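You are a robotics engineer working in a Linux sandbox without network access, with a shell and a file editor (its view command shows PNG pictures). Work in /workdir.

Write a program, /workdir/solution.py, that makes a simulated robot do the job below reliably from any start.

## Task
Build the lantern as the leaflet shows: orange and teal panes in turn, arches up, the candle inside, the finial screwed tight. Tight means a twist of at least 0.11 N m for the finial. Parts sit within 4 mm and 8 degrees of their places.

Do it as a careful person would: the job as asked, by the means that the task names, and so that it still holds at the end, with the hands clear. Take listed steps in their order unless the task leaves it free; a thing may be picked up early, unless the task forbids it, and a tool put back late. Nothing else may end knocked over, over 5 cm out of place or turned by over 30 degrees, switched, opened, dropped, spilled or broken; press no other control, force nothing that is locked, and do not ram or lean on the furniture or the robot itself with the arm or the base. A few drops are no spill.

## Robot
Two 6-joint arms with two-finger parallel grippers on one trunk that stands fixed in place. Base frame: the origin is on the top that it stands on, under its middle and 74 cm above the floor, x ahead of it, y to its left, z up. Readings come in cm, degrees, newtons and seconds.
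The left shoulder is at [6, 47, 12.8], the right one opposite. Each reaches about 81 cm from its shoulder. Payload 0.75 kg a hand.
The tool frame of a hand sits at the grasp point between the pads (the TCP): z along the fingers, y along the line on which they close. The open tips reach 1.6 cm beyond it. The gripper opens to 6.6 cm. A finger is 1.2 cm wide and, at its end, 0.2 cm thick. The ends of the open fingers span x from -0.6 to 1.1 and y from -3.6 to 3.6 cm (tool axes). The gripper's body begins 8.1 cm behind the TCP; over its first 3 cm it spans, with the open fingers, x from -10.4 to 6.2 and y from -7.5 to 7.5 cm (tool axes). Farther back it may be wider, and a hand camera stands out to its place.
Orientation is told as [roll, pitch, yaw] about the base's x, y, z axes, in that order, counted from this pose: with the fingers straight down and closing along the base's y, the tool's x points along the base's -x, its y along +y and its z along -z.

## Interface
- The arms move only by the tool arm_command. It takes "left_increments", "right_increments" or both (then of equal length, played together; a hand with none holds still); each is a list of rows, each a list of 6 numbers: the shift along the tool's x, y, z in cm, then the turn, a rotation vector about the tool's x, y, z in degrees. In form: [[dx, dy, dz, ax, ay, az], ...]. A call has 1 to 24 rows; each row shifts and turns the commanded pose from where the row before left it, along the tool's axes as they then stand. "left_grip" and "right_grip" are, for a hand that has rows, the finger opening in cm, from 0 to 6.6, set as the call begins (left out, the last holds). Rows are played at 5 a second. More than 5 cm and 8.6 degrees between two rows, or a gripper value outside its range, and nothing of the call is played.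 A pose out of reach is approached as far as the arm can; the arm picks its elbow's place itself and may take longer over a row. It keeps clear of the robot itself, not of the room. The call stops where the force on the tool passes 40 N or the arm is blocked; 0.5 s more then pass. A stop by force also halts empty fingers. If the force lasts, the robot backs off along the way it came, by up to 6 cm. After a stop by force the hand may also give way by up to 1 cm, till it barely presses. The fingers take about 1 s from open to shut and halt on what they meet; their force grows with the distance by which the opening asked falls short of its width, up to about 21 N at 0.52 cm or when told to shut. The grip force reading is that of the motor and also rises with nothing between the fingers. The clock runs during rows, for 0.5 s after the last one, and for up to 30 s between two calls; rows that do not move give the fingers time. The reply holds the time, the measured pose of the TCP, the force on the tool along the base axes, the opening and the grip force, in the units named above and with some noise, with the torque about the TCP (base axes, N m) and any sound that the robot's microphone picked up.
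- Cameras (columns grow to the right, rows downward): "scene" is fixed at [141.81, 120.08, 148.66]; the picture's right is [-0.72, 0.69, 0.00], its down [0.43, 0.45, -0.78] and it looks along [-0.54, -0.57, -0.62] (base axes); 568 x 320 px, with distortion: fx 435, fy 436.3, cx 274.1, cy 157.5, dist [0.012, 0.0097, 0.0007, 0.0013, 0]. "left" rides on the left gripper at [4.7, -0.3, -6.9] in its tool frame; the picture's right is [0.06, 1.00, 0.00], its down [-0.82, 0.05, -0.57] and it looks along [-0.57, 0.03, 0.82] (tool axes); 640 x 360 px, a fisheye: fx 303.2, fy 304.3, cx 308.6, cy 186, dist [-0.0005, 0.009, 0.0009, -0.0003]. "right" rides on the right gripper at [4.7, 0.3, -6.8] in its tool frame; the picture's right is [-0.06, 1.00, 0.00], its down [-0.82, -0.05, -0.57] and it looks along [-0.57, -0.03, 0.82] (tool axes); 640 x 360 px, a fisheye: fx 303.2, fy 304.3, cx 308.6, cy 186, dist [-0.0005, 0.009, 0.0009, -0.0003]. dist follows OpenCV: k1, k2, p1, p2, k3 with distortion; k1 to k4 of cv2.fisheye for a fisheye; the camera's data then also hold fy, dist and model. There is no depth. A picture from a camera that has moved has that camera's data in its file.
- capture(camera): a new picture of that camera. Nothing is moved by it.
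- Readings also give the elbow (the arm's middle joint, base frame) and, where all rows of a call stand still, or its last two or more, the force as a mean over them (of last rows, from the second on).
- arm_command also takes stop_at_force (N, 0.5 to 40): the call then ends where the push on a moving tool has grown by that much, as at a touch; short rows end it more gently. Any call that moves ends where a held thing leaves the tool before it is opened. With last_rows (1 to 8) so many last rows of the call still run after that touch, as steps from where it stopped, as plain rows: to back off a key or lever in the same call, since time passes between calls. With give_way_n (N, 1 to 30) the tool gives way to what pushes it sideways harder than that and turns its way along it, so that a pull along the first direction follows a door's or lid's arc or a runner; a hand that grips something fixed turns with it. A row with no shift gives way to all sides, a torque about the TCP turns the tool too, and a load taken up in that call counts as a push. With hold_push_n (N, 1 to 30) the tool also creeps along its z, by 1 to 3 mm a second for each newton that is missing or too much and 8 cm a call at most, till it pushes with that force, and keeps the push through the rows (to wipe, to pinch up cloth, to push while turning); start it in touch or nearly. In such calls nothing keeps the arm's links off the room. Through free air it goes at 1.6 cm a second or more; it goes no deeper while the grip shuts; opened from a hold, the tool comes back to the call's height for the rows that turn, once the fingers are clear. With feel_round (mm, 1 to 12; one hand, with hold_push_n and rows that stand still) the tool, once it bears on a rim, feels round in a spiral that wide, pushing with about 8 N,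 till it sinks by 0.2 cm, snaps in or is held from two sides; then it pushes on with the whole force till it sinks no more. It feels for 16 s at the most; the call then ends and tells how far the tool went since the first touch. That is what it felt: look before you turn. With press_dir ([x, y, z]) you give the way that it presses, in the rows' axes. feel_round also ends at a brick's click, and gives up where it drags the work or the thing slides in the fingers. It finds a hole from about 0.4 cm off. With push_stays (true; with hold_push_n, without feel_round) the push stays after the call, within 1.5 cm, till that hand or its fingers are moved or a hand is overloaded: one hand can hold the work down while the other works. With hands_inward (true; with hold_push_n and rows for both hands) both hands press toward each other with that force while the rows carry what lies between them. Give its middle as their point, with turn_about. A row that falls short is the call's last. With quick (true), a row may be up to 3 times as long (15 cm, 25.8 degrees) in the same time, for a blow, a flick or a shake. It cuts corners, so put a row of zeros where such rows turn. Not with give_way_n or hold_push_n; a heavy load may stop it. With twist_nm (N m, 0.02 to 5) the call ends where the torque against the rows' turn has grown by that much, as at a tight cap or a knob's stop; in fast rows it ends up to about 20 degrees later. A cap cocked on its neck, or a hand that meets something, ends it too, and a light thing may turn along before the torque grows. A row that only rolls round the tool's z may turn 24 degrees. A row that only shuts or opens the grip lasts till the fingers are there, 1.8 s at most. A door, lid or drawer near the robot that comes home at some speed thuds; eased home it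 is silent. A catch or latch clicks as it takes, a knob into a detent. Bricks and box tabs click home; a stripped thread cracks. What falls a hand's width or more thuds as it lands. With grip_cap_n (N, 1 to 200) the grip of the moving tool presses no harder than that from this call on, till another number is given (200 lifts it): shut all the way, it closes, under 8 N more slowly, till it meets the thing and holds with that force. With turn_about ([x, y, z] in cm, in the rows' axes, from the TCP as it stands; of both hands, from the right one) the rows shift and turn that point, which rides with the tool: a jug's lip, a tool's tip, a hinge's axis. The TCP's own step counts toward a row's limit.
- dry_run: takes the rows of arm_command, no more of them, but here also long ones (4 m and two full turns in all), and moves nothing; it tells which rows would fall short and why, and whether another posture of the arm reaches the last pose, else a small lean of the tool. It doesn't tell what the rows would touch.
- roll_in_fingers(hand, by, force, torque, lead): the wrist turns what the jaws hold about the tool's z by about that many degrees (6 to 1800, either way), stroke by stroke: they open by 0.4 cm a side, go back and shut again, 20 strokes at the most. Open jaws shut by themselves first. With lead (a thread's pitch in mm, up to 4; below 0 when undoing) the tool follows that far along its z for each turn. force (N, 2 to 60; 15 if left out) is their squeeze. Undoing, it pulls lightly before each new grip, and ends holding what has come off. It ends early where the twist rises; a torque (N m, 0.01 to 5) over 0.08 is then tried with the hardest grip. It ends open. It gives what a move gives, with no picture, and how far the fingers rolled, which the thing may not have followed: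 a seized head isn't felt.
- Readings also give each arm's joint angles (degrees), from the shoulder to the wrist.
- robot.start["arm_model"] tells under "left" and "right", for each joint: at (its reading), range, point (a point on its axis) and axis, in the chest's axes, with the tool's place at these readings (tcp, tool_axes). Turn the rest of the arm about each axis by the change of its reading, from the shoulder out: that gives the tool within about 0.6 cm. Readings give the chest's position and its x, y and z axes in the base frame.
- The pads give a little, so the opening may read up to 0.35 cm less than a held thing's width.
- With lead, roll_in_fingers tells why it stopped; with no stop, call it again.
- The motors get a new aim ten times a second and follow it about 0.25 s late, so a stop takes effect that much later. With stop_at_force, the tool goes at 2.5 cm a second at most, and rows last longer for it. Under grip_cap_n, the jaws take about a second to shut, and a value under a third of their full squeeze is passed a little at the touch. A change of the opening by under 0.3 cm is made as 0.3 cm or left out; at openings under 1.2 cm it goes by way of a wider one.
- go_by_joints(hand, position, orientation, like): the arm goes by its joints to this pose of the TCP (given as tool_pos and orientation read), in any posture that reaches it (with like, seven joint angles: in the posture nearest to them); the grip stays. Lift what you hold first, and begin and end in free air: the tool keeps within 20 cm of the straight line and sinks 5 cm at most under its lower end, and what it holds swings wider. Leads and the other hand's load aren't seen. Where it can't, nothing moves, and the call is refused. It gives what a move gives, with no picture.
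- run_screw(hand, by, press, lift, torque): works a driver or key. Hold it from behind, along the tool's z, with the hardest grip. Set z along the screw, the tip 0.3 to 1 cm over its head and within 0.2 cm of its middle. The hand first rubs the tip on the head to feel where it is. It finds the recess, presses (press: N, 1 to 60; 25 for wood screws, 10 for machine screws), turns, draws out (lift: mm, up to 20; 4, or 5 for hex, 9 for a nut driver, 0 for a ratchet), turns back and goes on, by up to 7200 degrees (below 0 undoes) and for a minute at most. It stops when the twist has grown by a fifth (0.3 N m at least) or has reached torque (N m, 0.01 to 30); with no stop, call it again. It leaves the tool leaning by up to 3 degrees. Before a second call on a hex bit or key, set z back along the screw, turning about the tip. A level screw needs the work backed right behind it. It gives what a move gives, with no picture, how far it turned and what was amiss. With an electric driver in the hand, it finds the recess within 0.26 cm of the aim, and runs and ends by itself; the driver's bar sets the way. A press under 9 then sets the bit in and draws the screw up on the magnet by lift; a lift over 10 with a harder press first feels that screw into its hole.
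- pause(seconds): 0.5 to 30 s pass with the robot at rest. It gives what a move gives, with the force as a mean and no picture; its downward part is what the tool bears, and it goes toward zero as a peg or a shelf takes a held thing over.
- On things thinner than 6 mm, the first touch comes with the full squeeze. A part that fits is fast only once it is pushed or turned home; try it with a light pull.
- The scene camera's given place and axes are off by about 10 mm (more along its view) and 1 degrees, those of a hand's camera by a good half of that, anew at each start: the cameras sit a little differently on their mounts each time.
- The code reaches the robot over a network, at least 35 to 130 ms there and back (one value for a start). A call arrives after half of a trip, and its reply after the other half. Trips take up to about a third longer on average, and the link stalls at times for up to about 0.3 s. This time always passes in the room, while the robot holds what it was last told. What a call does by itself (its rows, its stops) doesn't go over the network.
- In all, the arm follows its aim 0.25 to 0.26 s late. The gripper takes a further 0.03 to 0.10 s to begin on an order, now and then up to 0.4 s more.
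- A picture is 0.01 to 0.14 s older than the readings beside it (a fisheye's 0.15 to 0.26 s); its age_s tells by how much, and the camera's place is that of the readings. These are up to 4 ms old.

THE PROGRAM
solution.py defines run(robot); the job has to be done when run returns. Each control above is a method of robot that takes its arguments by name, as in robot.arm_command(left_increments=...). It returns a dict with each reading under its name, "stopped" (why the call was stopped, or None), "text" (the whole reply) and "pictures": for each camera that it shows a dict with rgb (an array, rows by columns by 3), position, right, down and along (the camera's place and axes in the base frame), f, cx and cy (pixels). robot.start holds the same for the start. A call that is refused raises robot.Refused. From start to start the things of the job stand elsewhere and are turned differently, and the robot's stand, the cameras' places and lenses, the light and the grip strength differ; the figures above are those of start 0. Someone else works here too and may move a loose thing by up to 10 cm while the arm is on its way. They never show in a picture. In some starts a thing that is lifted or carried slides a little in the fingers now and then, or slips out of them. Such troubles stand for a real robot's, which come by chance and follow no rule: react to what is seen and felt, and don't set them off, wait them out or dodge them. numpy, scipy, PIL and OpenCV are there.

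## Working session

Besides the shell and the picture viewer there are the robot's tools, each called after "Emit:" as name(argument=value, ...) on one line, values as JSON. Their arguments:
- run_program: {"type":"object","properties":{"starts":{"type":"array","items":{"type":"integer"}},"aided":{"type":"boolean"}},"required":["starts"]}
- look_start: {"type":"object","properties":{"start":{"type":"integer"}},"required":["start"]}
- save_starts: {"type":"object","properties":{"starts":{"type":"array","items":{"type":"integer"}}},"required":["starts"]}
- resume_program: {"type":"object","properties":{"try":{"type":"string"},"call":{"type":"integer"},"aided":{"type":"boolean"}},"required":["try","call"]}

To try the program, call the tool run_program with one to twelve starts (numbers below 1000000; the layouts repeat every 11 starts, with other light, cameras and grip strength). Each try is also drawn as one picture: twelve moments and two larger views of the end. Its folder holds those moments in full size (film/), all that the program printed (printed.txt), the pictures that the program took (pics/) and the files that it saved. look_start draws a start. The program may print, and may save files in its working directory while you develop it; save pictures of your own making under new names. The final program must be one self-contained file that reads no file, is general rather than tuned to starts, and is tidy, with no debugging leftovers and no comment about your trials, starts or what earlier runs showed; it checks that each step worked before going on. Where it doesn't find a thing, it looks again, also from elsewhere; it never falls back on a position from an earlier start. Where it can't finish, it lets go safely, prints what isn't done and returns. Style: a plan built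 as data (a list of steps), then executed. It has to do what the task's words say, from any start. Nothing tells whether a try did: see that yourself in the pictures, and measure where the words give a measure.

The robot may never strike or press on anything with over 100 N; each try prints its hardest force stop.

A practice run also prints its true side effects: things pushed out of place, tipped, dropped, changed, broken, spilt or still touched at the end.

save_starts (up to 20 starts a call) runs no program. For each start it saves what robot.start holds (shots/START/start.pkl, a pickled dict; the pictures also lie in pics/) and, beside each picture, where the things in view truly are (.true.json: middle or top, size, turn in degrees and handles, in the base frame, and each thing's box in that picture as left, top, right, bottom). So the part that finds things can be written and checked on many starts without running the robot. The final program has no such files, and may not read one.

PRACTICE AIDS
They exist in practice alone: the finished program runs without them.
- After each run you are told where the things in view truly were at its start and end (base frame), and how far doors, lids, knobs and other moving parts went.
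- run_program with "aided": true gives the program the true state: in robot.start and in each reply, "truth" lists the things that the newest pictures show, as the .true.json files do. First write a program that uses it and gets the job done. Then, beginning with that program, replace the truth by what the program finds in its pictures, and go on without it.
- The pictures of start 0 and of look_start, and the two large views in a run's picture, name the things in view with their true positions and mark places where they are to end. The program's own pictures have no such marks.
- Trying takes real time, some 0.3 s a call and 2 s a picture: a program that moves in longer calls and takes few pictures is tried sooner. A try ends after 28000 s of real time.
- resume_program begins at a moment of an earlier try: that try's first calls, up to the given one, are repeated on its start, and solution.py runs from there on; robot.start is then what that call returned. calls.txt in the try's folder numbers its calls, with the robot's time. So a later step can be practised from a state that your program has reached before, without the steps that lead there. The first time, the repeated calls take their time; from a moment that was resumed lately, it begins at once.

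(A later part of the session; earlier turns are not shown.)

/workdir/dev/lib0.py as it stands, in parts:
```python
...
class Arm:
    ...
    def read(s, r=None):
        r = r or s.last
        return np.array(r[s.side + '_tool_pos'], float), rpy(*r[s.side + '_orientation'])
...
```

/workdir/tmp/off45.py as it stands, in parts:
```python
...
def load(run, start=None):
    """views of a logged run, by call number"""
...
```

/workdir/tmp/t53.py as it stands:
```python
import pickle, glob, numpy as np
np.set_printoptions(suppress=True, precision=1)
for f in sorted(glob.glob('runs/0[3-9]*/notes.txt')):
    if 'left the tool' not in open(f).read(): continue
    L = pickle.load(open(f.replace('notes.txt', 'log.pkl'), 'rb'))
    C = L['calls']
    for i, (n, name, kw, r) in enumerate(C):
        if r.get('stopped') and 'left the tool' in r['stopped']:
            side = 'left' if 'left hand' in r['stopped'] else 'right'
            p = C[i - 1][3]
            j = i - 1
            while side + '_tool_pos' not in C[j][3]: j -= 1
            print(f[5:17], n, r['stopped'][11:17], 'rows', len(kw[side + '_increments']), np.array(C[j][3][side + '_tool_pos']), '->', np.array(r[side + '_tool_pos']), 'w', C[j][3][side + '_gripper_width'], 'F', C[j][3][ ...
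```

Emit:
run_program(starts=[312,313,315,316,317,318], aided=true)

```text
start 312: the program ran to its end; ended at 1456 s after 758 calls; force stops 0; side effects: none; picture: runs/053_start312/film.png
truly, at the start (base frame, cm): lantern base middle [19.5, 3.9, 1.3], turned -113.0 degrees; lantern post middle [6.3, 30.7, 7.1], turned -7.0 degrees; orange pane middle [2.7, -10.3, 5.9], turned -7.0 degrees; lantern post middle [5.6, 25.7, 7.1], turned -7.0 degrees; orange pane middle [2.3, -13.9, 5.9], turned -7.0 degrees; lantern post middle [5.0, 20.8, 7.1], turned -7.0 degrees; orange pane middle [1.8, -17.4, 5.9], turned -7.0 degrees; lantern post middle [11.2, 30.1, 7.1], turned -7.0 degrees; teal pane middle [1.3, -21.0, 5.9], turned -7.0 degrees; lantern post middle [10.6, 25.1, 7.1], turned -7.0 degrees; teal pane middle [0.9, -24.6, 5.9], turned -7.0 degrees; lantern post middle [10.0, 20.1, 7.1], turned -7.0 degrees; teal pane middle [0.4, -28.2, 5.9], turned -7.0 degrees; battery candle middle [19.7, 26.3, 3.9], turned -114.0 degrees; lantern roof middle [21.1, -26.4, 4.1], turned -100.0 degrees; finial middle [30.4, 29.3, 1.9], turned -112.0 degrees
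truly, at the end (base frame, cm): lantern base middle [17.4, -1.5, 1.3], turned -112.0 degrees; lantern post middle [13.4, 3.5, 7.3], turned 8.0 degrees; orange pane middle [21.8, 1.9, 8.0], turned -52.0 degrees; lantern post middle [11.0, -2.5, 7.3], turned 68.0 degrees; lantern post middle [15.0, -7.6, 7.3], turned 8.0 degrees; orange pane middle [18.1, -7.1, 8.0], turned -172.0 degrees; lantern post middle [19.8, 4.5, 7.3], turned -52.0 degrees; teal pane middle [16.7, 4.0, 8.0], turned 8.0 degrees; lantern post middle [23.8, -0.6, 7.3], turned -112.0 degrees; teal pane middle [13.0, -4.9, 8.0], turned 128.0 degrees; lantern post middle [21.4, -6.6, 7.3], turned -172.0 degrees; teal pane middle [22.6, -3.7, 8.0], turned 68.0 degrees; lantern roof middle [17.4, -1.7, 16.7], turned -52.0 degrees; finial middle [17.4, -1.7, 21.8], turned 5.0 degrees; post block middle [8.1, 25.5, 1.2], turned -97.0 degrees; pane rack middle [1.6, -19.2, 1.1], turned -97.0 degrees
DONE ['541  STOPPED stopped in row 6 (right hand): the held thing left the tool; the commanded pose is now the measured one', '566  TROUBLE the roof has left the hand and is not in its place']

start 313: the program ran to its end; ended at 1377 s after 723 calls; force stops 0; side effects: none; picture: runs/053_start313/film.png
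truly, at the start (base frame, cm): lantern base middle [17.7, 3.1, 1.3], turned -123.0 degrees; lantern post middle [2.1, 32.4, 7.1], turned -6.0 degrees; orange pane middle [4.8, -15.0, 5.9], turned -12.0 degrees; lantern post middle [1.6, 27.4, 7.1], turned -6.0 degrees; orange pane middle [4.1, -18.6, 5.9], turned -12.0 degrees; lantern post middle [1.1, 22.4, 7.1], turned -6.0 degrees; orange pane middle [3.3, -22.1, 5.9], turned -12.0 degrees; lantern post middle [7.1, 31.9, 7.1], turned -6.0 degrees; teal pane middle [2.6, -25.6, 5.9], turned -12.0 degrees; lantern post middle [6.6, 26.9, 7.1], turned -6.0 degrees; teal pane middle [1.8, -29.1, 5.9], turned -12.0 degrees; teal pane middle [1.1, -32.6, 5.9], turned -12.0 degrees; battery candle middle [30.8, 23.3, 3.9], turned -96.0 degrees; lantern roof middle [23.0, -20.0, 4.1], turned -82.0 degrees; finial middle [13.6, 33.4, 1.9], turned -66.0 degrees; post block middle [4.1, 27.2, 1.2], turned -96.0 degrees
truly, at the end (base frame, cm): lantern base middle [16.9, -1.7, 1.3], turned -113.0 degrees; lantern post middle [13.0, 3.5, 7.3], turned 7.0 degrees; orange pane middle [16.2, 3.9, 8.0], turned 6.0 degrees; lantern post middle [10.4, -2.4, 7.3], turned 67.0 degrees; orange pane middle [12.3, -4.9, 8.0], turned -54.0 degrees; lantern post middle [14.3, -7.6, 7.3], turned 7.0 degrees; orange pane middle [22.0, -3.9, 8.0], turned 66.0 degrees; lantern post middle [19.4, 4.3, 7.3], turned 67.0 degrees; teal pane middle [11.7, 0.6, 8.0], turned 66.0 degrees; lantern post middle [23.3, -0.9, 7.3], turned -114.0 degrees; teal pane middle [17.4, -7.2, 8.0], turned -174.0 degrees; lantern post middle [20.8, -6.8, 7.3], turned -174.0 degrees; teal pane middle [21.4, 1.7, 8.0], turned 127.0 degrees; lantern roof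 middle [16.9, -1.7, 16.7], turned -53.0 degrees; finial middle [16.9, -1.7, 21.8], turned 22.0 degrees; post block middle [4.1, 27.3, 1.2], turned -96.0 degrees
DONE ["573  STOPPED stopped in row 4 (left hand): the force on the tool changed by as much as was asked; the commanded pose now lies on the row's line, as far along as the tool got"]

start 315: the program ran to its end; ended at 1335 s after 746 calls; force stops 0; side effects: none; picture: runs/053_start315/film.png
truly, at the start (base frame, cm): lantern base middle [18.4, 3.3, 1.3], turned 116.0 degrees; lantern post middle [24.1, -27.8, 7.1], turned 151.0 degrees; orange pane middle [27.8, 20.4, 5.9], turned 166.0 degrees; lantern post middle [26.5, -23.4, 7.1], turned 151.0 degrees; orange pane middle [28.6, 23.9, 5.9], turned 166.0 degrees; lantern post middle [28.9, -19.0, 7.1], turned 151.0 degrees; orange pane middle [29.4, 27.4, 5.9], turned 166.0 degrees; lantern post middle [19.7, -25.4, 7.1], turned 151.0 degrees; teal pane middle [30.3, 30.9, 5.9], turned 166.0 degrees; lantern post middle [22.1, -21.0, 7.1], turned 151.0 degrees; teal pane middle [31.1, 34.4, 5.9], turned 166.0 degrees; lantern post middle [24.5, -16.6, 7.1], turned 151.0 degrees; teal pane middle [32.0, 37.9, 5.9], turned 166.0 degrees; battery candle middle [-2.1, -8.1, 3.9], turned 99.0 degrees; lantern roof middle [5.9, 26.2, 4.1], turned 92.0 degrees; pane rack middle [29.9, 29.1, 1.1], turned 76.0 degrees
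truly, at the end (base frame, cm): lantern base middle [18.1, 2.1, 1.3], turned 114.0 degrees; lantern post middle [20.8, -3.8, 7.3], turned 174.0 degrees; orange pane middle [23.2, 4.3, 8.0], turned 114.0 degrees; lantern post middle [24.6, 1.4, 7.3], turned -126.0 degrees; lantern post middle [21.9, 7.3, 7.3], turned 54.0 degrees; orange pane middle [17.5, -3.5, 8.0], turned 174.0 degrees; lantern post middle [14.3, -3.2, 7.3], turned -126.0 degrees; teal pane middle [18.8, 7.6, 8.0], turned 174.0 degrees; lantern post middle [15.5, 8.0, 7.3], turned 114.0 degrees; teal pane middle [22.6, -1.3, 8.0], turned 54.0 degrees; lantern roof middle [18.0, 2.0, 16.7], turned 114.0 degrees; finial middle [18.0, 2.0, 21.8], turned -122.0 degrees; pane rack middle [29.9, 29.1, 1.1], turned 76.0 degrees; post block middle [24.2, -22.2, 1.2], turned 61.0 degrees
DONE []

start 316: the program ran to its end; ended at 1939 s after 820 calls; force stops 0; side effects: none; picture: runs/053_start316/film.png
truly, at the start (base frame, cm): lantern base middle [18.8, -1.1, 1.3], turned 94.0 degrees; lantern post middle [21.2, -29.4, 7.1], turned 154.0 degrees; orange pane middle [29.2, 12.9, 5.9], turned -165.0 degrees; lantern post middle [23.4, -24.9, 7.1], turned 154.0 degrees; orange pane middle [28.3, 16.4, 5.9], turned -165.0 degrees; lantern post middle [25.6, -20.4, 7.1], turned 154.0 degrees; orange pane middle [27.3, 19.8, 5.9], turned -165.0 degrees; lantern post middle [16.7, -27.2, 7.1], turned 154.0 degrees; teal pane middle [26.4, 23.3, 5.9], turned -165.0 degrees; lantern post middle [18.9, -22.7, 7.1], turned 154.0 degrees; teal pane middle [25.5, 26.8, 5.9], turned -165.0 degrees; lantern post middle [21.1, -18.2, 7.1], turned 154.0 degrees; teal pane middle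 [24.6, 30.3, 5.9], turned -165.0 degrees; battery candle middle [0.9, -17.0, 3.9], turned 58.0 degrees; lantern roof middle [8.7, 24.2, 4.1], turned 74.0 degrees; finial middle [5.9, -34.1, 1.9], turned 110.0 degrees
truly, at the end (base frame, cm): lantern base middle [17.3, 1.5, 1.3], turned 97.0 degrees; lantern post middle [12.1, -2.4, 7.3], turned -143.0 degrees; orange pane middle [19.4, 6.7, 8.0], turned 156.0 degrees; lantern post middle [16.5, 8.0, 7.3], turned -23.0 degrees; orange pane middle [20.6, -3.0, 8.0], turned -142.0 degrees; lantern post middle [18.1, -5.0, 7.3], turned 157.0 degrees; lantern post middle [23.2, -1.0, 7.3], turned -143.0 degrees; teal pane middle [15.0, -3.7, 8.0], turned 158.0 degrees; lantern post middle [22.5, 5.4, 7.3], turned 157.0 degrees; teal pane middle [22.8, 2.1, 8.0], turned 96.0 degrees; lantern roof middle [16.9, 0.5, 17.1], turned 97.0 degrees; finial middle [16.7, 0.1, 22.8], turned 11.0 degrees; pane rack middle [26.8, 21.9, 1.1], turned 105.0 degrees; post block middle [21.1, -23.8, 1.2], turned 64.0 degrees
['543-- the finial'] eats, pitches)
                  ~~~~~~~~~~~~~~~~~^^^^^^^^^^^^^^^^^^^^^^^^^^^^^^^^^^^^^^^
  File "solution.py", line 1289, in choose_grasp
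    raise Trouble("there is no way to reach the %s" % kind.name)
<run_path>.Trouble: there is no way to reach the finial

start 317: the program ran to its end; ended at 993 s after 574 calls; force stops 0; side effects: none; picture: runs/053_start317/film.png
truly, at the start (base frame, cm): lantern base middle [15.0, -5.7, 1.3], turned 92.0 degrees; lantern post middle [25.4, -36.9, 7.1], turned -149.0 degrees; orange pane middle [22.1, 10.9, 5.9], turned 161.0 degrees; lantern post middle [22.8, -32.6, 7.1], turned -149.0 degrees; orange pane middle [23.3, 14.3, 5.9], turned 161.0 degrees; lantern post middle [20.3, -28.3, 7.1], turned -149.0 degrees; orange pane middle [24.5, 17.7, 5.9], turned 161.0 degrees; lantern post middle [21.1, -39.5, 7.1], turned -149.0 degrees; teal pane middle [25.6, 21.1, 5.9], turned 161.0 degrees; lantern post middle [18.5, -35.2, 7.1], turned -149.0 degrees; teal pane middle [26.8, 24.5, 5.9], turned 161.0 degrees; lantern post middle [16.0, -30.9, 7.1], turned -149.0 degrees; teal pane middle [28.0, 27.9, 5.9], turned 161.0 degrees; battery candle middle [7.4, -24.5, 3.9], turned 98.0 degrees; lantern roof middle [7.7, 15.3, 4.1], turned 94.0 degrees; finial middle [2.2, -33.6, 1.9], turned 126.0 degrees
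truly, at the end (base frame, cm): lantern base middle [16.8, 1.1, 1.3], turned 92.0 degrees; orange pane middle [19.4, 6.1, 8.0], turned 153.0 degrees; lantern post middle [22.3, 4.7, 7.3], turned -88.0 degrees; lantern post middle [16.5, 7.7, 7.3], turned -28.0 degrees; orange pane middle [19.8, -3.5, 8.0], turned -148.0 degrees; lantern post middle [17.1, -5.3, 7.3], turned -87.0 degrees; lantern post middle [11.3, -2.3, 7.3], turned -148.0 degrees; teal pane middle [14.1, -3.8, 8.0], turned 152.0 degrees; lantern post middle [22.5, -1.8, 7.3], turned -147.0 degrees; teal pane middle [22.4, 1.5, 8.0], turned 92.0 degrees; lantern roof middle [16.8, 1.2, 16.7], turned 93.0 degrees; finial middle [6.0, -32.3, 1.4], turned 110.0 degrees; post block middle [20.7, -33.9, 1.2], turned 121.0 degrees; pane rack middle [25.1, 19.4, 1.1], turned 71.0 degrees
['547-- the finial'] eats, pitches)
                  ~~~~~~~~~~~~~~~~~^^^^^^^^^^^^^^^^^^^^^^^^^^^^^^^^^^^^^^^
  File "solution.py", line 1289, in choose_grasp
    raise Trouble("there is no way to reach the %s" % kind.name)
<run_path>.Trouble: there is no way to reach the finial

start 318: the program ran to its end; ended at 1331 s after 729 calls; force stops 0; side effects: none; picture: runs/053_start318/film.png
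truly, at the start (base frame, cm): lantern base middle [19.6, -4.1, 1.3], turned 72.0 degrees; lantern post middle [23.3, -34.6, 7.1], turned 143.0 degrees; orange pane middle [23.6, 11.8, 5.9], turned 167.0 degrees; lantern post middle [26.3, -30.6, 7.1], turned 143.0 degrees; orange pane middle [24.4, 15.3, 5.9], turned 167.0 degrees; lantern post middle [29.3, -26.6, 7.1], turned 143.0 degrees; orange pane middle [25.2, 18.8, 5.9], turned 167.0 degrees; lantern post middle [19.3, -31.6, 7.1], turned 143.0 degrees; teal pane middle [26.0, 22.3, 5.9], turned 167.0 degrees; lantern post middle [22.3, -27.6, 7.1], turned 143.0 degrees; teal pane middle [26.9, 25.8, 5.9], turned 167.0 degrees; lantern post middle [25.3, -23.6, 7.1], turned 143.0 degrees; teal pane middle [27.7, 29.3, 5.9], turned 167.0 degrees; battery candle middle [4.7, -21.3, 3.9], turned 83.0 degrees; lantern roof middle [3.0, 21.2, 4.1], turned 87.0 degrees; finial middle [12.9, -33.4, 1.9], turned 98.0 degrees
truly, at the end (base frame, cm): lantern base middle [18.4, 0.9, 1.3], turned 53.0 degrees; lantern post middle [20.9, -5.1, 7.3], turned 172.0 degrees; orange pane middle [23.6, 3.0, 8.0], turned 112.0 degrees; lantern post middle [24.9, 0.1, 7.3], turned -128.0 degrees; lantern post middle [22.4, 6.1, 7.3], turned 52.0 degrees; orange pane middle [17.7, -4.6, 8.0], turned -7.0 degrees; lantern post middle [14.5, -4.2, 7.3], turned -128.0 degrees; teal pane middle [19.2, 6.5, 8.0], turned 172.0 degrees; lantern post middle [16.0, 6.9, 7.3], turned 112.0 degrees; teal pane middle [22.8, -2.5, 8.0], turned 52.0 degrees; lantern roof middle [18.5, 0.9, 16.7], turned 112.0 degrees; finial middle [18.5, 0.9, 21.8], turned -15.0 degrees; post block middle [24.3, -29.1, 1.2], turned 53.0 degrees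; pane rack middle [25.6, 20.6, 1.1], turned 77.0 degrees
DONE ["577  STOPPED stopped in row 4 (right hand): the force on the tool changed by as much as was asked; the commanded pose now lies on the row's line, as far along as the tool got"]
```

```bash
cd /workdir; sed -n '/543-- the finial/,/Traceback/p' runs/053_start316/notes.txt | grep -v "find finial" | cut -c1-150 | awk '!/^[0-9]+    /' | head -120
```

```text
543-- the finial
543  grasp 1.7 10 90
546  sight finial 0.85 88 [ 0.22 -0.1  -0.18 -0.3  -0.37 -0.  ]
550  width 2.48 [-0.03 -0.06 -0.14  0.01 -0.11 -0.03]
550  aside 2.0 -16.0 [ 0.    0.    0.   67.34] 0.0 10.0
554  down [0.16 0.02 0.12 0.07 0.05 0.11] -0.09
557  grasp 1.1 0 45
561  sight finial 0.85 83 [ 0.1   0.01 -0.06  0.03 -0.4   0.  ]
564  width 2.45 [-0.09  0.07 -0.    0.11 -0.15 -0.1 ]
566  watch 1.4 [ 7. 13. 22.] 46
569  sight base 0.84 135 [ 0.08  0.02 -0.16 -0.05 -0.22  0.11]
570  anchor 0.82 588 [ 0.25 -0.05 -0.34  0.33 -0.62  0.44]
570  held 0.76 102 [0.01 0.07 0.08 0.03 0.75 0.71] near 0.70
570  hover [-0.04 -0.21  1.89 -0.16 -0.52  0.85]
575  settled [-0.11 -0.    1.21  0.13  0.11 -0.05]
576  sink 0.5 [-0.13 -0.09  0.68 -0.07  0.16  0.01] 
577  sight base 0.86 128 [ 0.2   0.05  0.03  0.13 -0.05  0.11]
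578  anchor 0.75 528 [ 0.04 -0.1  -0.37  0.38 -0.04  0.34]
578  held 0.8 108 [-0.    0.01  0.05 -0.16 -0.21  0.14] near 0.80
578  on stud [ 0.02  0.02  0.69  0.1  -0.07  0.04]
594  TROUBLE the finial has left the hand and is not in its place
606  locate finial 0.54 None
606  locate finial 0.41 None
606  locate finial 0.3 None
618  locate finial 0.4 None
618  locate finial 0.53 None
618  locate finial 0.33 None
632  locate finial 0.56 [ 15.25 -23.87]
632  locate finial 0.52 None
632  locate finial 0.4 None
632  grasp 746.6 90 180
635  sight fallen part 0.21 7 [ 1.68  1.62  0.35 -0.    0.04 -0.14]
645  find fallen part [(0.53, [16.0, -20.8, -35.7], [46, 19, 33]), (0.52, [18.0, -18.8, -27.1], [19, 48, 28]), (0.46, [17.4, -20.1, -24.5], [25, 38, 1
645  locate fallen part 0.53 [ 15.25 -23.87]
657  find fallen part [(0.51, [22.6, 20.4, 46.5], [36, 53, 38]), (0.45, [40.5, 32.5, -88.7], [53, 37, 32]), (0.44, [39.7, 33.6, 69.4], [46, 60, 26]), 
657  locate fallen part 0.51 [ 15.25 -23.87]
670  find fallen part [(0.59, [14.0, -27.0, -21.9], [33, 56, 33]), (0.58, [17.3, -19.6, -27.4], [48, 37, 25]), (0.58, [18.4, -17.4, -27.3], [48, 39, 2
670  locate fallen part 0.59 [ 13.99 -26.49]
670  grasp 386.7 -105 0
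674  sight fallen part 0.29 25 [ 0.94 -0.52  0.74  0.01  0.34 -1.81]
685  find fallen part [(0.57, [16.7, -19.7, -34.8], [60, 16, 26]), (0.54, [14.5, -26.1, -27.4], [27, 31, 21]), (0.54, [14.3, -25.6, -15.3], [25, 28, 2
685  locate fallen part 0.57 [ 16.66 -19.73]
685  grasp 384.1 -105 0
690  sight fallen part 0.26 25 [ 1.49 -0.46  1.   -0.    0.01  2.44]
701  find fallen part [(0.55, [14.9, -25.1, -29.0], [33, 35, 23]), (0.49, [18.7, -17.2, -26.2], [39, 30, 18]), (0.42, [16.2, -21.6, -9.7], [34, 23, 24
701  locate fallen part 0.55 [ 16.66 -19.73]
713  find fallen part [(0.5, [22.7, 20.5, 33.4], [39, 50, 37]), (0.46, [39.3, 31.4, -9.9], [41, 38, 30]), (0.46, [39.8, 32.0, -1.8], [44, 41, 36]), (0
713  locate fallen part 0.5 [ 16.66 -19.73]
726  find fallen part [(0.57, [17.2, -20.3, -27.8], [31, 48, 29]), (0.55, [14.3, -26.3, -22.6], [33, 34, 45]), (0.52, [18.3, -17.7, -26.0], [47, 27, 2
726  locate fallen part 0.57 [ 17.26 -19.85]
726  grasp 747.5 90 180
729  sight fallen part 0.13 6 [-0.09 -0.01  0.01  0.    0.   -0.09]
739  find fallen part [(0.53, [16.7, -19.2, -27.7], [42, 21, 33]), (0.53, [18.7, -17.2, -22.0], [43, 47, 18]), (0.49, [17.1, -20.7, -27.2], [22, 45, 1
739  locate fallen part 0.53 [ 17.26 -19.85]
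751  find fallen part [(0.47, [9.1, 0.0, 9.5], [49, 30]), (0.46, [22.5, 20.0, 48.9], [35, 50, 41]), (0.44, [21.6, 23.8, -10.4], [44, 31, 35]), (0.43, 
751  locate fallen part 0.47 [ 17.26 -19.85]
764  find fallen part [(0.59, [18.5, -17.3, -26.5], [54, 36, 25]), (0.59, [17.1, -20.6, -23.8], [38, 43, 30]), (0.57, [14.2, -26.5, -19.1], [28, 32, 5
764  locate fallen part 0.59 [ 18.51 -17.27]
764  grasp 579.5 -85 0
768  sight fallen part 0.3 13 [ 1.35  1.54  0.51  0.01 -0.22  1.78]
779  find fallen part [(0.5, [16.9, -21.0, -27.8], [28, 34, 21]), (0.49, [15.9, -21.1, -32.6], [39, 17, 28]), (0.43, [15.8, -22.3, -60.6], [21, 28, 26
779  locate fallen part 0.5 [ 18.51 -17.27]
791  find fallen part [(0.52, [22.5, 20.1, 47.0], [43, 47, 38]), (0.42, [39.3, 31.8, -12.9], [44, 26, 32]), (0.42, [39.6, 33.7, 69.1], [48, 54, 25]), 
791  locate fallen part 0.52 [ 18.51 -17.27]
804  find fallen part [(0.65, [14.2, -26.6, -32.0], [34, 57, 43]), (0.63, [14.8, -25.3, -22.1], [33, 64, 28]), (0.59, [17.5, -19.8, -27.5], [41, 54, 2
804  locate fallen part 0.65 [ 15.23 -24.01]
804  grasp 748.0 90 180
807  sight fallen part 0.14 8 [  1.53   0.02   0.01   0.03  -0.   179.89]
817  find fallen part [(0.57, [14.8, -25.2, -16.9], [32, 26, 29]), (0.52, [16.0, -20.8, -37.1], [43, 18, 34]), (0.5, [17.2, -20.3, -25.6], [28, 38, 19
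817  locate fallen part 0.57 [ 14.83 -25.18]
817Traceback (most recent call last):
```

```bash
cd /workdir && sed -n '/547-- the finial/,/Traceback/p' runs/053_start317/notes.txt | cut -c1-220 | head -40; python tmp/t53.py | tail -4
```

```text
547-- the finial
547  grasp 1.6 10 120
551  sight finial 0.82 85 [-0.19  0.05  0.25 -0.07 -0.13 -0.  ]
556  width 2.62 [ 0.02 -0.02 -0.    0.07  0.18 -0.02]
556  aside 2.0 -17.0 [ -0.   -0.    0.  -22.4] 0.0 10.0
557  STOPPED stopped in row 7 (right hand): the held thing left the tool; the commanded pose is now the measured one
557  TROUBLE the finial has left the hand and is not in its place
569  find finial [(0.83, [4.7, -32.5, 19.1], [100, 86]), (0.83, [4.7, -32.5, 19.1], [100, 86]), (0.69, [4.8, -32.6, 23.0], [89, 67]), (0.69, [4.8, -32.6, 23.0], [89, 67])]
569  locate finial 0.83 [  4.72 -32.5 ]
569  find finial [(0.56, [4.6, -32.5, 20.3], [61, 71]), (0.53, [4.6, -32.4, 8.5], [62, 63]), (0.52, [13.6, -32.0, -12.1], [35, 44, 31]), (0.52, [5.4, -32.9, 123.4], [59, 66])]
569  locate finial 0.56 [  4.5  -32.58]
569  find finial [(0.61, [4.8, -31.7, -0.0], [63, 68])]
569  locate finial 0.61 [  5.98 -31.66]
569  grasp 79.5 -65 0
570  grasp 94.4 65 180
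571Traceback (most recent call last):
051_start301 547 row 5  rows 21 [ 26.3 -30.6   7.2] -> [ 26.3 -30.7  19.1] w 2.91 F 32.8 dt 2.1
051_start304 568 row 7  rows 24 [ -2.3 -27.8   2. ] -> [ -2.3 -27.8  12.6] w 2.52 F 32.8 dt 2.3
053_start312 541 row 6  rows 19 [ 21.9 -26.6   7.4] -> [ 22.  -26.8  20.7] w 2.9 F 32.4 dt 2.2
053_start317 557 row 7  rows 24 [  1.5 -33.5   1.9] -> [  1.  -32.1  11.7] w 2.62 F 32.0 dt 2.7
```

View /workdir/runs/053_start316/film.png

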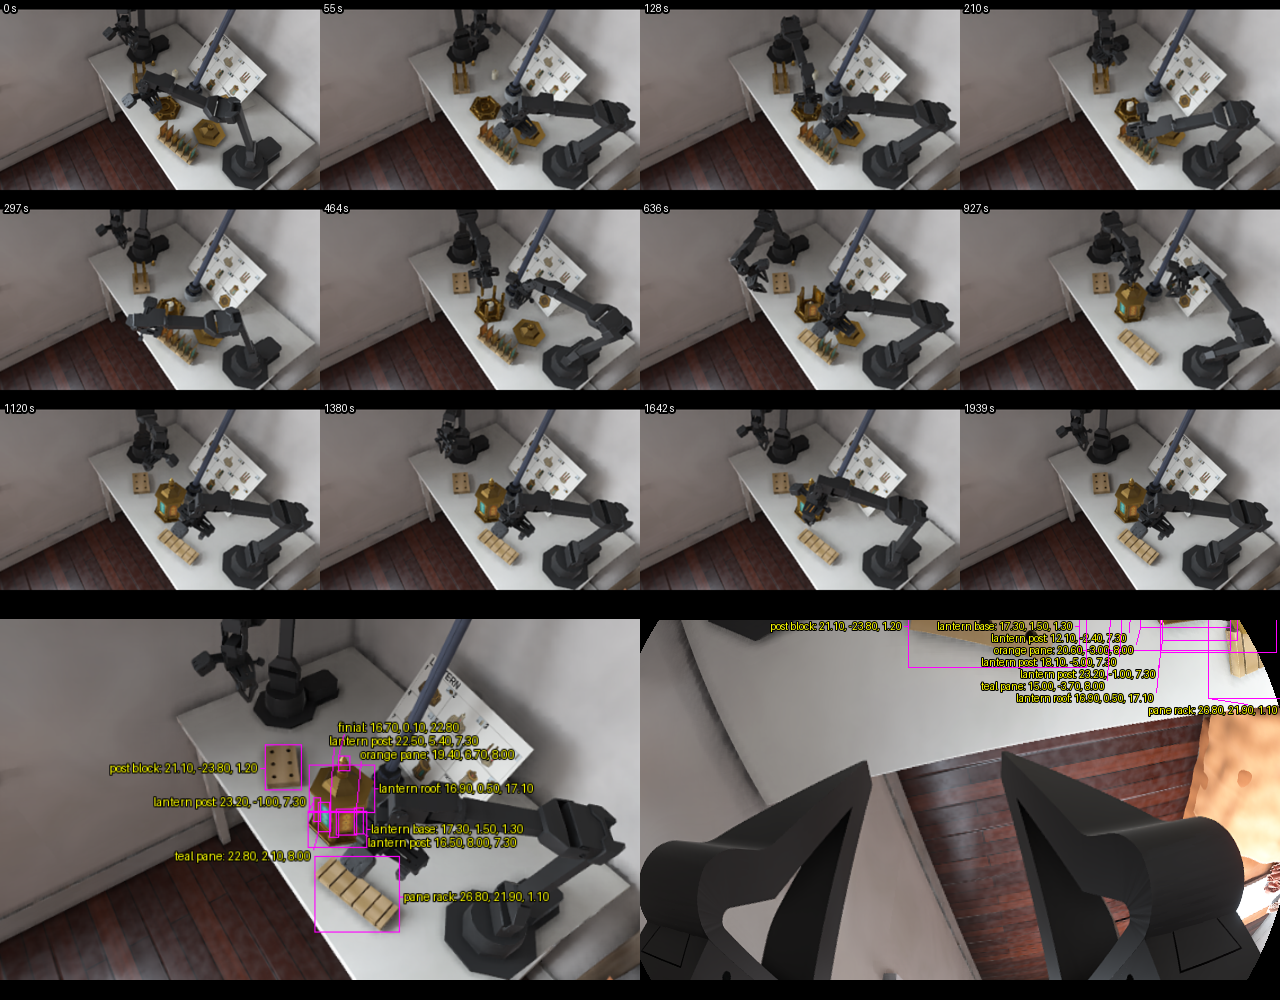

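```bash
cd /workdir && cat tmp/t25.py; python tmp/t25.py 53 316 574 596 right; sed -n '/578  on stud/,/594  TROUBLE/p' runs/053_start316/notes.txt | cut -c1-150
```

```text
exec(open('/workdir/dev/off.py').read())
run,s,a,b=map(int,sys.argv[1:5]); side=sys.argv[5]
L,V=load(run,s)
for n,name,kw,r in L['calls']:
    if a<=n<=b and name=='arm_command' and side+'_increments' in kw:
        print(n,len(kw[side+'_increments']),kw.get(side+'_grip',''),r[side+'_tool_pos'],r[side+'_orientation'][:2],r[side+'_joint angles'][-1],'F',r[side+'_wrist_force'],'T',r[side+'_torque'][2],r[side+'_gripper_width'], *[l for l in r['text'].split('\n') if 'sound' in l or 'heard' in l])
574 1  [18.01, 1.18, 22.18] [4.0, -0.1] -149.9 F [0.7, 0.0, -7.9] T 0.05 2.45
575 1  [18.01, 1.16, 22.59] [3.8, 0.1] -149.9 F [-1.3, -6.8, -10.0] T 0.0 2.45
576 3  [18.01, 1.24, 22.06] [3.7, 0.3] -149.9 F [5.0, 22.6, 9.5] T -0.09 2.45
579 22  [17.79, 1.12, 22.14] [0.6, 3.2] -75.4 F [0.0, 2.0, -3.2] T 0.03 2.45
580 22  [17.86, 1.09, 22.16] [-3.1, 1.2] -0.2 F [3.3, 10.9, 1.1] T 0.01 2.45
581 22  [17.99, 1.0, 22.35] [-2.0, -2.7] 74.7 F [1.8, 7.0, 1.7] T 0.0 2.45
582 22  [17.95, 0.98, 22.48] [2.0, -2.7] 149.6 F [-1.0, -6.2, -6.0] T 0.0 2.45
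583 1  [17.96, 0.98, 22.49] [1.9, -2.6] 149.6 F [-2.9, -12.0, -10.4] T 0.01 2.45
584 1 3.8 [17.97, 0.9, 22.9] [2.0, -2.5] 149.6 F [-1.9, -11.6, -7.5] T 0.0 3.81
585 24  [17.93, 0.94, 22.63] [-1.9, 2.4] -29.9 F [2.6, 11.0, 3.0] T -0.01 3.85
586 16  [18.0, 0.96, 22.77] [3.1, 0.6] -149.7 F [-0.7, 0.5, -0.5] T -0.06 3.85
587 1  [18.17, 1.27, 22.43] [3.3, 1.6] -149.8 F [1.6, 4.5, 4.6] T 0.04 3.85
588 1  [18.08, 1.3, 22.39] [3.4, 1.6] -149.6 F [0.0, -4.9, -1.2] T 0.01 3.85
589 1  [18.04, 1.26, 22.38] [3.4, 1.5] -149.6 F [-0.8, -2.6, -0.7] T -0.03 3.85
590 1  [18.05, 1.29, 22.13] [3.5, 1.2] -149.6 F [-3.4, -12.4, -4.2] T -0.04 3.85
591 1 0.0 [18.35, 1.33, 22.11] [3.3, 1.5] -149.7 F [2.1, 4.7, 5.1] T -0.03 0.0
592 1  [18.36, 1.35, 22.12] [3.3, 1.6] -149.7 F [2.1, 4.8, 2.4] T -0.01 0.0
593 1 4.6 [18.37, 1.37, 22.12] [3.3, 1.6] -149.7 F [0.9, 4.5, 2.1] T 0.03 4.55
594 4  [18.28, 1.34, 25.24] [3.1, 1.7] -149.8 F [-3.9, -19.6, -10.0] T 0.01 4.55
596 24  [12.56, -18.08, 28.22] [5.7, 9.9] -58.3 F [2.4, 11.7, 4.4] T 0.0 4.55
578  on stud [ 0.02  0.02  0.69  0.1  -0.07  0.04]
594  TROUBLE the finial has left the hand and is not in its place
```

```bash
cd /workdir && cat > tmp/t54.py <<'EOF'
import pickle, glob, sys, numpy as np, re
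np.set_printoptions(suppress=True, precision=2, linewidth=200)
rows = []
for pat in sys.argv[1:]:
  for f in sorted(glob.glob('runs/%s/notes.txt' % pat)):
    t = open(f).read(); m = re.findall(r'(\d+)  on stud \[([^\]]*)\]', t)
    if not m: continue
    n0 = int(m[-1][0]); L = pickle.load(open(f.replace('notes.txt', 'log.pkl'), 'rb'))
    C = [c for c in L['calls'] if c[1] == 'arm_command']
    i = max(k for k, c in enumerate(C) if c[0] <= n0)
    side = 'left' if 'left_increments' in C[i + 1][2] else 'right'
    P = lambda k: np.array(C[k][3][side + '_tool_pos']); F = lambda k: C[k][3][side + '_wrist_force'][2]
    out = []; start = i
    for k in range(i + 1, len(C)):
        g = C[k][2].get(side + '_grip')
        if g == 0: start = k
        if g == 3.8:
            out.append(np.r_[P(k - 2) - P(start), P(k - 1) - P(k - 2), P(k) - P(k - 1), F(start), F(k - 2), F(k - 1), k - start])
        if g == 4.6: break
    out = np.array(out); rows.append(out)
    if len(out): print(f[5:17], 'stud', m[-1][1].split()[2], 'dz stroke', out[:, 2], 'open', out[:, 8])
A = np.vstack([r for r in rows if len(r)])
print(len(A)); print('mean', A.mean(0)); print('std', A.std(0)); print('max', A.max(0)); print('min', A.min(0))
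B = np.array([r[0] for r in rows if len(r)]); print('first', B.mean(0), B.std(0))
EOF
python tmp/t54.py '04[2-8]*' '05[1-3]*'
```

```text
042_start263 stud 0.7 dz stroke [-0.08 -0.15  0.46 -0.14  0.22 -0.08 -0.03] open [ 0.    0.01 -0.23  0.01 -0.16 -0.02 -0.04]
042_start264 stud 0.7 dz stroke [ 0.08 -0.15 -0.09 -0.1  -0.05 -0.07 -0.11] open [ 0.01 -0.02  0.    0.    0.    0.01  0.  ]
042_start265 stud 0.74 dz stroke [-0.18 -0.13 -0.08  0.   -0.04 -0.1  -0.04] open [ 0.    0.12  0.   -0.02 -0.11  0.   -0.02]
042_start266 stud 0.72 dz stroke [-0.04 -0.08  0.28 -0.1   0.01 -0.08 -0.12] open [ 0.    0.01  0.04 -0.07 -0.1   0.01 -0.19]
042_start267 stud 0.76 dz stroke [ 0.   -0.1   0.   -0.07 -0.1  -0.01  0.18] open [-0.07  0.    0.05 -0.02  0.    0.    0.01]
042_start268 stud 0.78 dz stroke [ 0.02 -0.09  0.27  0.15 -0.16  0.03  0.05] open [ 0.01  0.    0.01  0.02  0.01  0.   -0.01]
045_start274 stud 0.73 dz stroke [-0.11 -0.14 -0.08  0.02  0.17 -0.03 -0.09] open [ 0.02  0.06  0.    0.   -0.06  0.01  0.09]
045_start278 stud 0.76 dz stroke [-0.24 -0.15 -0.09 -0.06  0.02 -0.11 -0.06] open [ 0.    0.01  0.01  0.   -0.01  0.   -0.01]
046_start271 stud 0.73 dz stroke [ 0.16 -0.11 -0.02 -0.01  0.05 -0.03  0.  ] open [-0.14  0.   -0.03 -0.07 -0.11 -0.04 -0.09]
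046_start275 stud 0.71 dz stroke [ 0.17 -0.11  0.1  -0.17 -0.02  0.05  0.02] open [ 0.    0.01  0.01 -0.01  0.    0.01  0.06]
046_start276 stud 0.72 dz stroke [-0.05 -0.08 -0.08 -0.06  0.2  -0.04 -0.04] open [-0.01 -0.01  0.    0.01 -0.03 -0.01 -0.02]
046_start277 stud 0.68 dz stroke [ 0.08 -0.14  0.01  0.04 -0.05 -0.1  -0.07] open [ 0.01  0.    0.01  0.    0.    0.1  -0.01]
046_start279 stud 0.73 dz stroke [-0.11 -0.06  0.02  0.08 -0.01  0.   -0.11] open [0.03 0.   0.   0.02 0.   0.   0.1 ]
046_start280 stud 0.74 dz stroke [ 0.21 -0.12 -0.09 -0.12 -0.1  -0.12  0.2 ] open [0.01 0.07 0.06 0.05 0.03 0.   0.01]
047_start281 stud 0.73 dz stroke [-0.01 -0.1  -0.1  -0.02  0.06 -0.01 -0.07] open [ 0.02 -0.01  0.02  0.    0.    0.01  0.01]
047_start282 stud 0.74 dz stroke [-0.05 -0.07 -0.06 -0.04 -0.06 -0.09 -0.01] open [ 0.06  0.    0.01  0.04 -0.01  0.01 -0.01]
047_start283 stud 0.73 dz stroke [ 0.3  -0.08  0.3  -0.05 -0.1  -0.07 -0.03] open [-0.03  0.22  0.05  0.12 -0.01  0.    0.  ]
047_start284 stud 0.75 dz stroke [-0.17 -0.07 -0.08 -0.13  0.15 -0.06 -0.07] open [ 0.01  0.01  0.   -0.06  0.    0.    0.  ]
047_start285 stud 0.74 dz stroke [ 0.11 -0.11 -0.05 -0.03  0.23 -0.01 -0.06] open [ 0.04  0.03  0.    0.01 -0.02 -0.01 -0.01]
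047_start289 stud 0.75 dz stroke [-0.02 -0.09  0.3  -0.09 -0.15  0.36  0.09] open [ 0.    0.    0.02  0.01  0.   -0.01 -0.01]
048_start291 stud 0.67 dz stroke [ 0.14  0.03  0.21  0.03 -0.17 -0.16  0.02] open [-0.09 -0.05 -0.06 -0.01 -0.01 -0.01  0.2 ]
048_start292 stud 0.73 dz stroke [-0.11 -0.08 -0.07 -0.07 -0.07 -0.07 -0.18] open [0.02 0.03 0.14 0.01 0.06 0.   0.  ]
048_start295 stud 0.7 dz stroke [-0.02 -0.09 -0.07 -0.11  0.37 -0.04  0.  ] open [ 0.16  0.05  0.01  0.    0.06  0.05 -0.01]
048_start296 stud 0.74 dz stroke [ 0.2  -0.1  -0.09 -0.01 -0.03  0.01 -0.05] open [0.01 0.19 0.01 0.02 0.17 0.04 0.  ]
048_start300 stud 0.75 dz stroke [ 0.09 -0.13 -0.09 -0.07 -0.13 -0.04 -0.1 ] open [-0.02  0.    0.01  0.    0.    0.01  0.  ]
051_start299 stud 0.72 dz stroke [-0.08 -0.1  -0.05 -0.16 -0.03 -0.08 -0.07] open [-0.01 -0.16  0.    0.01  0.02  0.07 -0.17]
051_start301 stud 0.74 dz stroke [ 0.1  -0.04 -0.11 -0.02 -0.08 -0.08  0.02] open [ 0.02  0.   -0.01  0.    0.01 -0.01  0.  ]
051_start302 stud 0.74 dz stroke [ 0.04  0.38 -0.05  0.13 -0.03 -0.1   0.  ] open [0.02 0.01 0.01 0.05 0.08 0.02 0.05]
051_start303 stud 0.73 dz stroke [ 0.13 -0.07 -0.01 -0.05 -0.05 -0.07  0.02] open [ 0.01  0.02  0.02  0.02 -0.01  0.02  0.04]
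051_start305 stud 0.74 dz stroke [ 0.4  -0.15 -0.13 -0.17  0.25 -0.03  0.36] open [0.   0.15 0.   0.   0.01 0.   0.02]
052_start306 stud 0.7 dz stroke [-0.06 -0.06 -0.05 -0.1  -0.11  0.05 -0.09] open [0.03 0.01 0.   0.01 0.   0.   0.  ]
052_start307 stud 0.69 dz stroke [ 0.3  -0.08 -0.09 -0.08  0.    0.    0.03] open [-0.02  0.01 -0.02  0.    0.    0.1   0.01]
052_start308 stud 0.73 dz stroke [ 0.   -0.09  0.06 -0.11 -0.05  0.01  0.2 ] open [ 0.02  0.01 -0.02 -0.01  0.01  0.    0.02]
052_start309 stud 0.72 dz stroke [ 0.26 -0.1  -0.06 -0.1   0.01 -0.05  0.04] open [-0.01  0.    0.    0.04  0.14 -0.01 -0.04]
052_start311 stud 0.73 dz stroke [-0.04 -0.04  0.08 -0.06  0.19 -0.08 -0.04] open [ 0.    0.01  0.01  0.    0.    0.01 -0.01]
052_start314 stud 0.71 dz stroke [-0.09 -0.05  0.11  0.   -0.15 -0.07 -0.09] open [ 0.    0.01  0.04  0.02  0.    0.02 -0.05]
053_start312 stud 0.76 dz stroke [ 0.13 -0.09 -0.05  0.21 -0.09 -0.08  0.01] open [ 0.01  0.    0.    0.01  0.   -0.01  0.  ]
053_start313 stud 0.74 dz stroke [ 0.29 -0.09  0.11  0.04  0.49  0.03  0.11] open [-0.03 -0.01 -0.01  0.    0.02 -0.02 -0.02]
053_start315 stud 0.73 dz stroke [ 0.32 -0.03 -0.07  0.02 -0.08 -0.01  0.03] open [ 0.04  0.01  0.12  0.13  0.1   0.17 -0.02]
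053_start316 stud 0.69 dz stroke [0.42] open [0.41]
053_start318 stud 0.75 dz stroke [-0.13  0.01  0.04 -0.09 -0.18 -0.06 -0.02] open [ 0.03  0.01  0.01  0.   -0.01 -0.01  0.  ]
281
mean [ 0.01 -0.   -0.01  0.   -0.   -0.   -0.    0.    0.01  2.87  0.15 -0.25  6.78]
std [0.08 0.09 0.13 0.01 0.03 0.04 0.03 0.04 0.06 4.3  4.04 4.87 2.59]
max [ 0.26  0.22  0.49  0.06  0.11  0.13  0.09  0.14  0.41 15.9  11.7  13.   28.  ]
min [ -0.22  -0.3   -0.24  -0.04  -0.13  -0.26  -0.16  -0.15  -0.23  -6.6  -11.   -12.     6.  ]
first [-0.04 -0.05  0.06  0.    0.    0.01 -0.    0.01  0.01  9.09 -1.81 -2.46  6.32] [0.09 0.15 0.16 0.01 0.03 0.02 0.03 0.04 0.08 2.68 4.79 4.77 0.47]
```

```bash
cd /workdir && cat > tmp/t55.py <<'EOF'
import pickle, glob, sys, numpy as np, re
np.set_printoptions(suppress=True, precision=2, linewidth=200)
S = []; W = []
for pat in sys.argv[1:]:
  for f in sorted(glob.glob('runs/%s/notes.txt' % pat)):
    t = open(f).read(); m = re.findall(r'(\d+)  on stud \[([^\]]*)\]', t)
    if not m: continue
    n0 = int(m[-1][0]); L = pickle.load(open(f.replace('notes.txt', 'log.pkl'), 'rb'))
    C = [c for c in L['calls'] if c[1] == 'arm_command']
    i = max(k for k, c in enumerate(C) if c[0] <= n0)
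    side = 'left' if 'left_increments' in C[i + 1][2] else 'right'
    v = lambda k: np.r_[C[k][3][side + '_tool_pos'], C[k][3][side + '_wrist_force']]
    start = i; s = 0
    for k in range(i + 1, len(C)):
        g = C[k][2].get(side + '_grip')
        if g == 0: start = k; s += 1
        if g == 3.8 and k - start == 6: S.append((s, np.array([v(j) for j in range(start, k + 3)])))
        if g == 4.6: break
for name, sel in (('first', lambda s: s == 0), ('later', lambda s: s > 0)):
    A = np.array([a for s, a in S if sel(s)]); print(name, len(A))
    print(' dz mean', (A[:, :, 2] - A[:, :1, 2]).mean(0)); print(' dz std ', (A[:, :, 2] - A[:, :1, 2]).std(0))
    print(' Fz mean', A[:, :, 5].mean(0)); print(' Fz std ', A[:, :, 5].std(0))
    print(' corr Fz'); print(np.corrcoef(A[:, :, 5].T))
A = np.array([a for s, a in S]); up = A[:, 4, 2] - A[:, 0, 2]
for k in np.argsort(-up)[:10]: print(S[k][0], A[k, :, 2] - A[k, 0, 2], A[k, :, 5].round(0))
EOF
python tmp/t55.py '04[2-8]*' '05[1-3]*'
```

```text
first 28
 dz mean [0.   0.06 0.1  0.1  0.08 0.09 0.11 0.23 0.21]
 dz std  [0.   0.1  0.13 0.14 0.16 0.17 0.2  0.22 0.24]
 Fz mean [ 8.83 -0.09 -1.99 -1.15 -2.18 -2.91 -1.05 -0.12  0.41]
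 Fz std  [2.64 4.65 3.79 3.13 4.97 5.13 3.83 4.51 3.59]
 corr Fz
[[ 1.    0.04  0.48  0.23  0.39 -0.2   0.06 -0.21 -0.22]
 [ 0.04  1.   -0.07 -0.23 -0.01  0.14  0.23 -0.1   0.1 ]
 [ 0.48 -0.07  1.    0.01  0.28 -0.16 -0.09  0.36 -0.13]
 [ 0.23 -0.23  0.01  1.   -0.06 -0.41 -0.01 -0.13 -0.36]
 [ 0.39 -0.01  0.28 -0.06  1.    0.34  0.37  0.12 -0.08]
 [-0.2   0.14 -0.16 -0.41  0.34  1.   -0.12 -0.03  0.24]
 [ 0.06  0.23 -0.09 -0.01  0.37 -0.12  1.    0.03  0.22]
 [-0.21 -0.1   0.36 -0.13  0.12 -0.03  0.03  1.    0.13]
 [-0.22  0.1  -0.13 -0.36 -0.08  0.24  0.22  0.13  1.  ]]
later 180
 dz mean [ 0.    0.03  0.02 -0.   -0.02 -0.02 -0.02  0.03  0.03]
 dz std  [0.   0.09 0.11 0.11 0.12 0.11 0.12 0.2  0.21]
 Fz mean [ 1.72  0.8   0.88  0.59  0.63 -0.01 -1.34 -0.28 -0.13]
 Fz std  [3.46 3.57 3.69 3.99 3.78 4.83 3.92 3.97 3.97]
 corr Fz
[[ 1.    0.15  0.07  0.03  0.03 -0.02  0.03  0.01  0.06]
 [ 0.15  1.    0.15  0.25  0.27  0.16  0.17  0.05  0.09]
 [ 0.07  0.15  1.    0.23  0.31  0.12  0.08 -0.12  0.02]
 [ 0.03  0.25  0.23  1.    0.33  0.16  0.2  -0.02  0.1 ]
 [ 0.03  0.27  0.31  0.33  1.    0.16  0.04 -0.06  0.05]
 [-0.02  0.16  0.12  0.16  0.16  1.    0.15  0.09  0.14]
 [ 0.03  0.17  0.08  0.2   0.04  0.15  1.    0.    0.12]
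 [ 0.01  0.05 -0.12 -0.02 -0.06  0.09  0.    1.    0.06]
 [ 0.06  0.09  0.02  0.1   0.05  0.14  0.12  0.06  1.  ]]
4 [0.   0.05 0.23 0.39 0.49 0.52 0.54 0.66 0.6 ] [  3.  -2.   0. -10. -10. -10.   0.  -7.  -2.]
2 [ 0.    0.23 -0.04  0.35  0.46  0.2  -0.03  0.62  0.55] [ 5.  1.  6.  4. -2.  4.  5.  4.  4.]
0 [0.   0.08 0.1  0.29 0.42 0.43 0.84 0.57 0.71] [ 10.  -3.   1.   2.  -6. -10.  -8.   3.  -0.]
1 [0.   0.29 0.2  0.02 0.38 0.38 0.39 0.2  0.47] [ 2.  2.  3. -5. -6. -2. -1.  0. -2.]
5 [0.   0.25 0.21 0.3  0.36 0.27 0.26 0.34 0.23] [ -0. -11.  -4. -12.  -1.   4.  -4.   6.   2.]
6 [0.   0.37 0.36 0.34 0.36 0.29 0.31 0.56 0.55] [ 0. -7. -9. -3.  4. -5. -4.  2. -3.]
0 [0.   0.15 0.56 0.39 0.32 0.36 0.4  0.72 0.85] [ 7.  0. -2.  0.  2. -0.  0.  2.  3.]
2 [0.   0.34 0.15 0.18 0.3  0.31 0.36 0.51 0.64] [  0. -10.  -2.   2.  -4.  -1.  -6.  -2.   1.]
0 [0.   0.03 0.18 0.35 0.3  0.31 0.29 0.43 0.55] [ 4.  4. -6. -0. -9. -1. -1.  0. -1.]
0 [0.   0.26 0.17 0.29 0.3  0.3  0.27 0.28 0.34] [ 9.  6.  6.  1.  2. -2.  4.  6.  1.]
```

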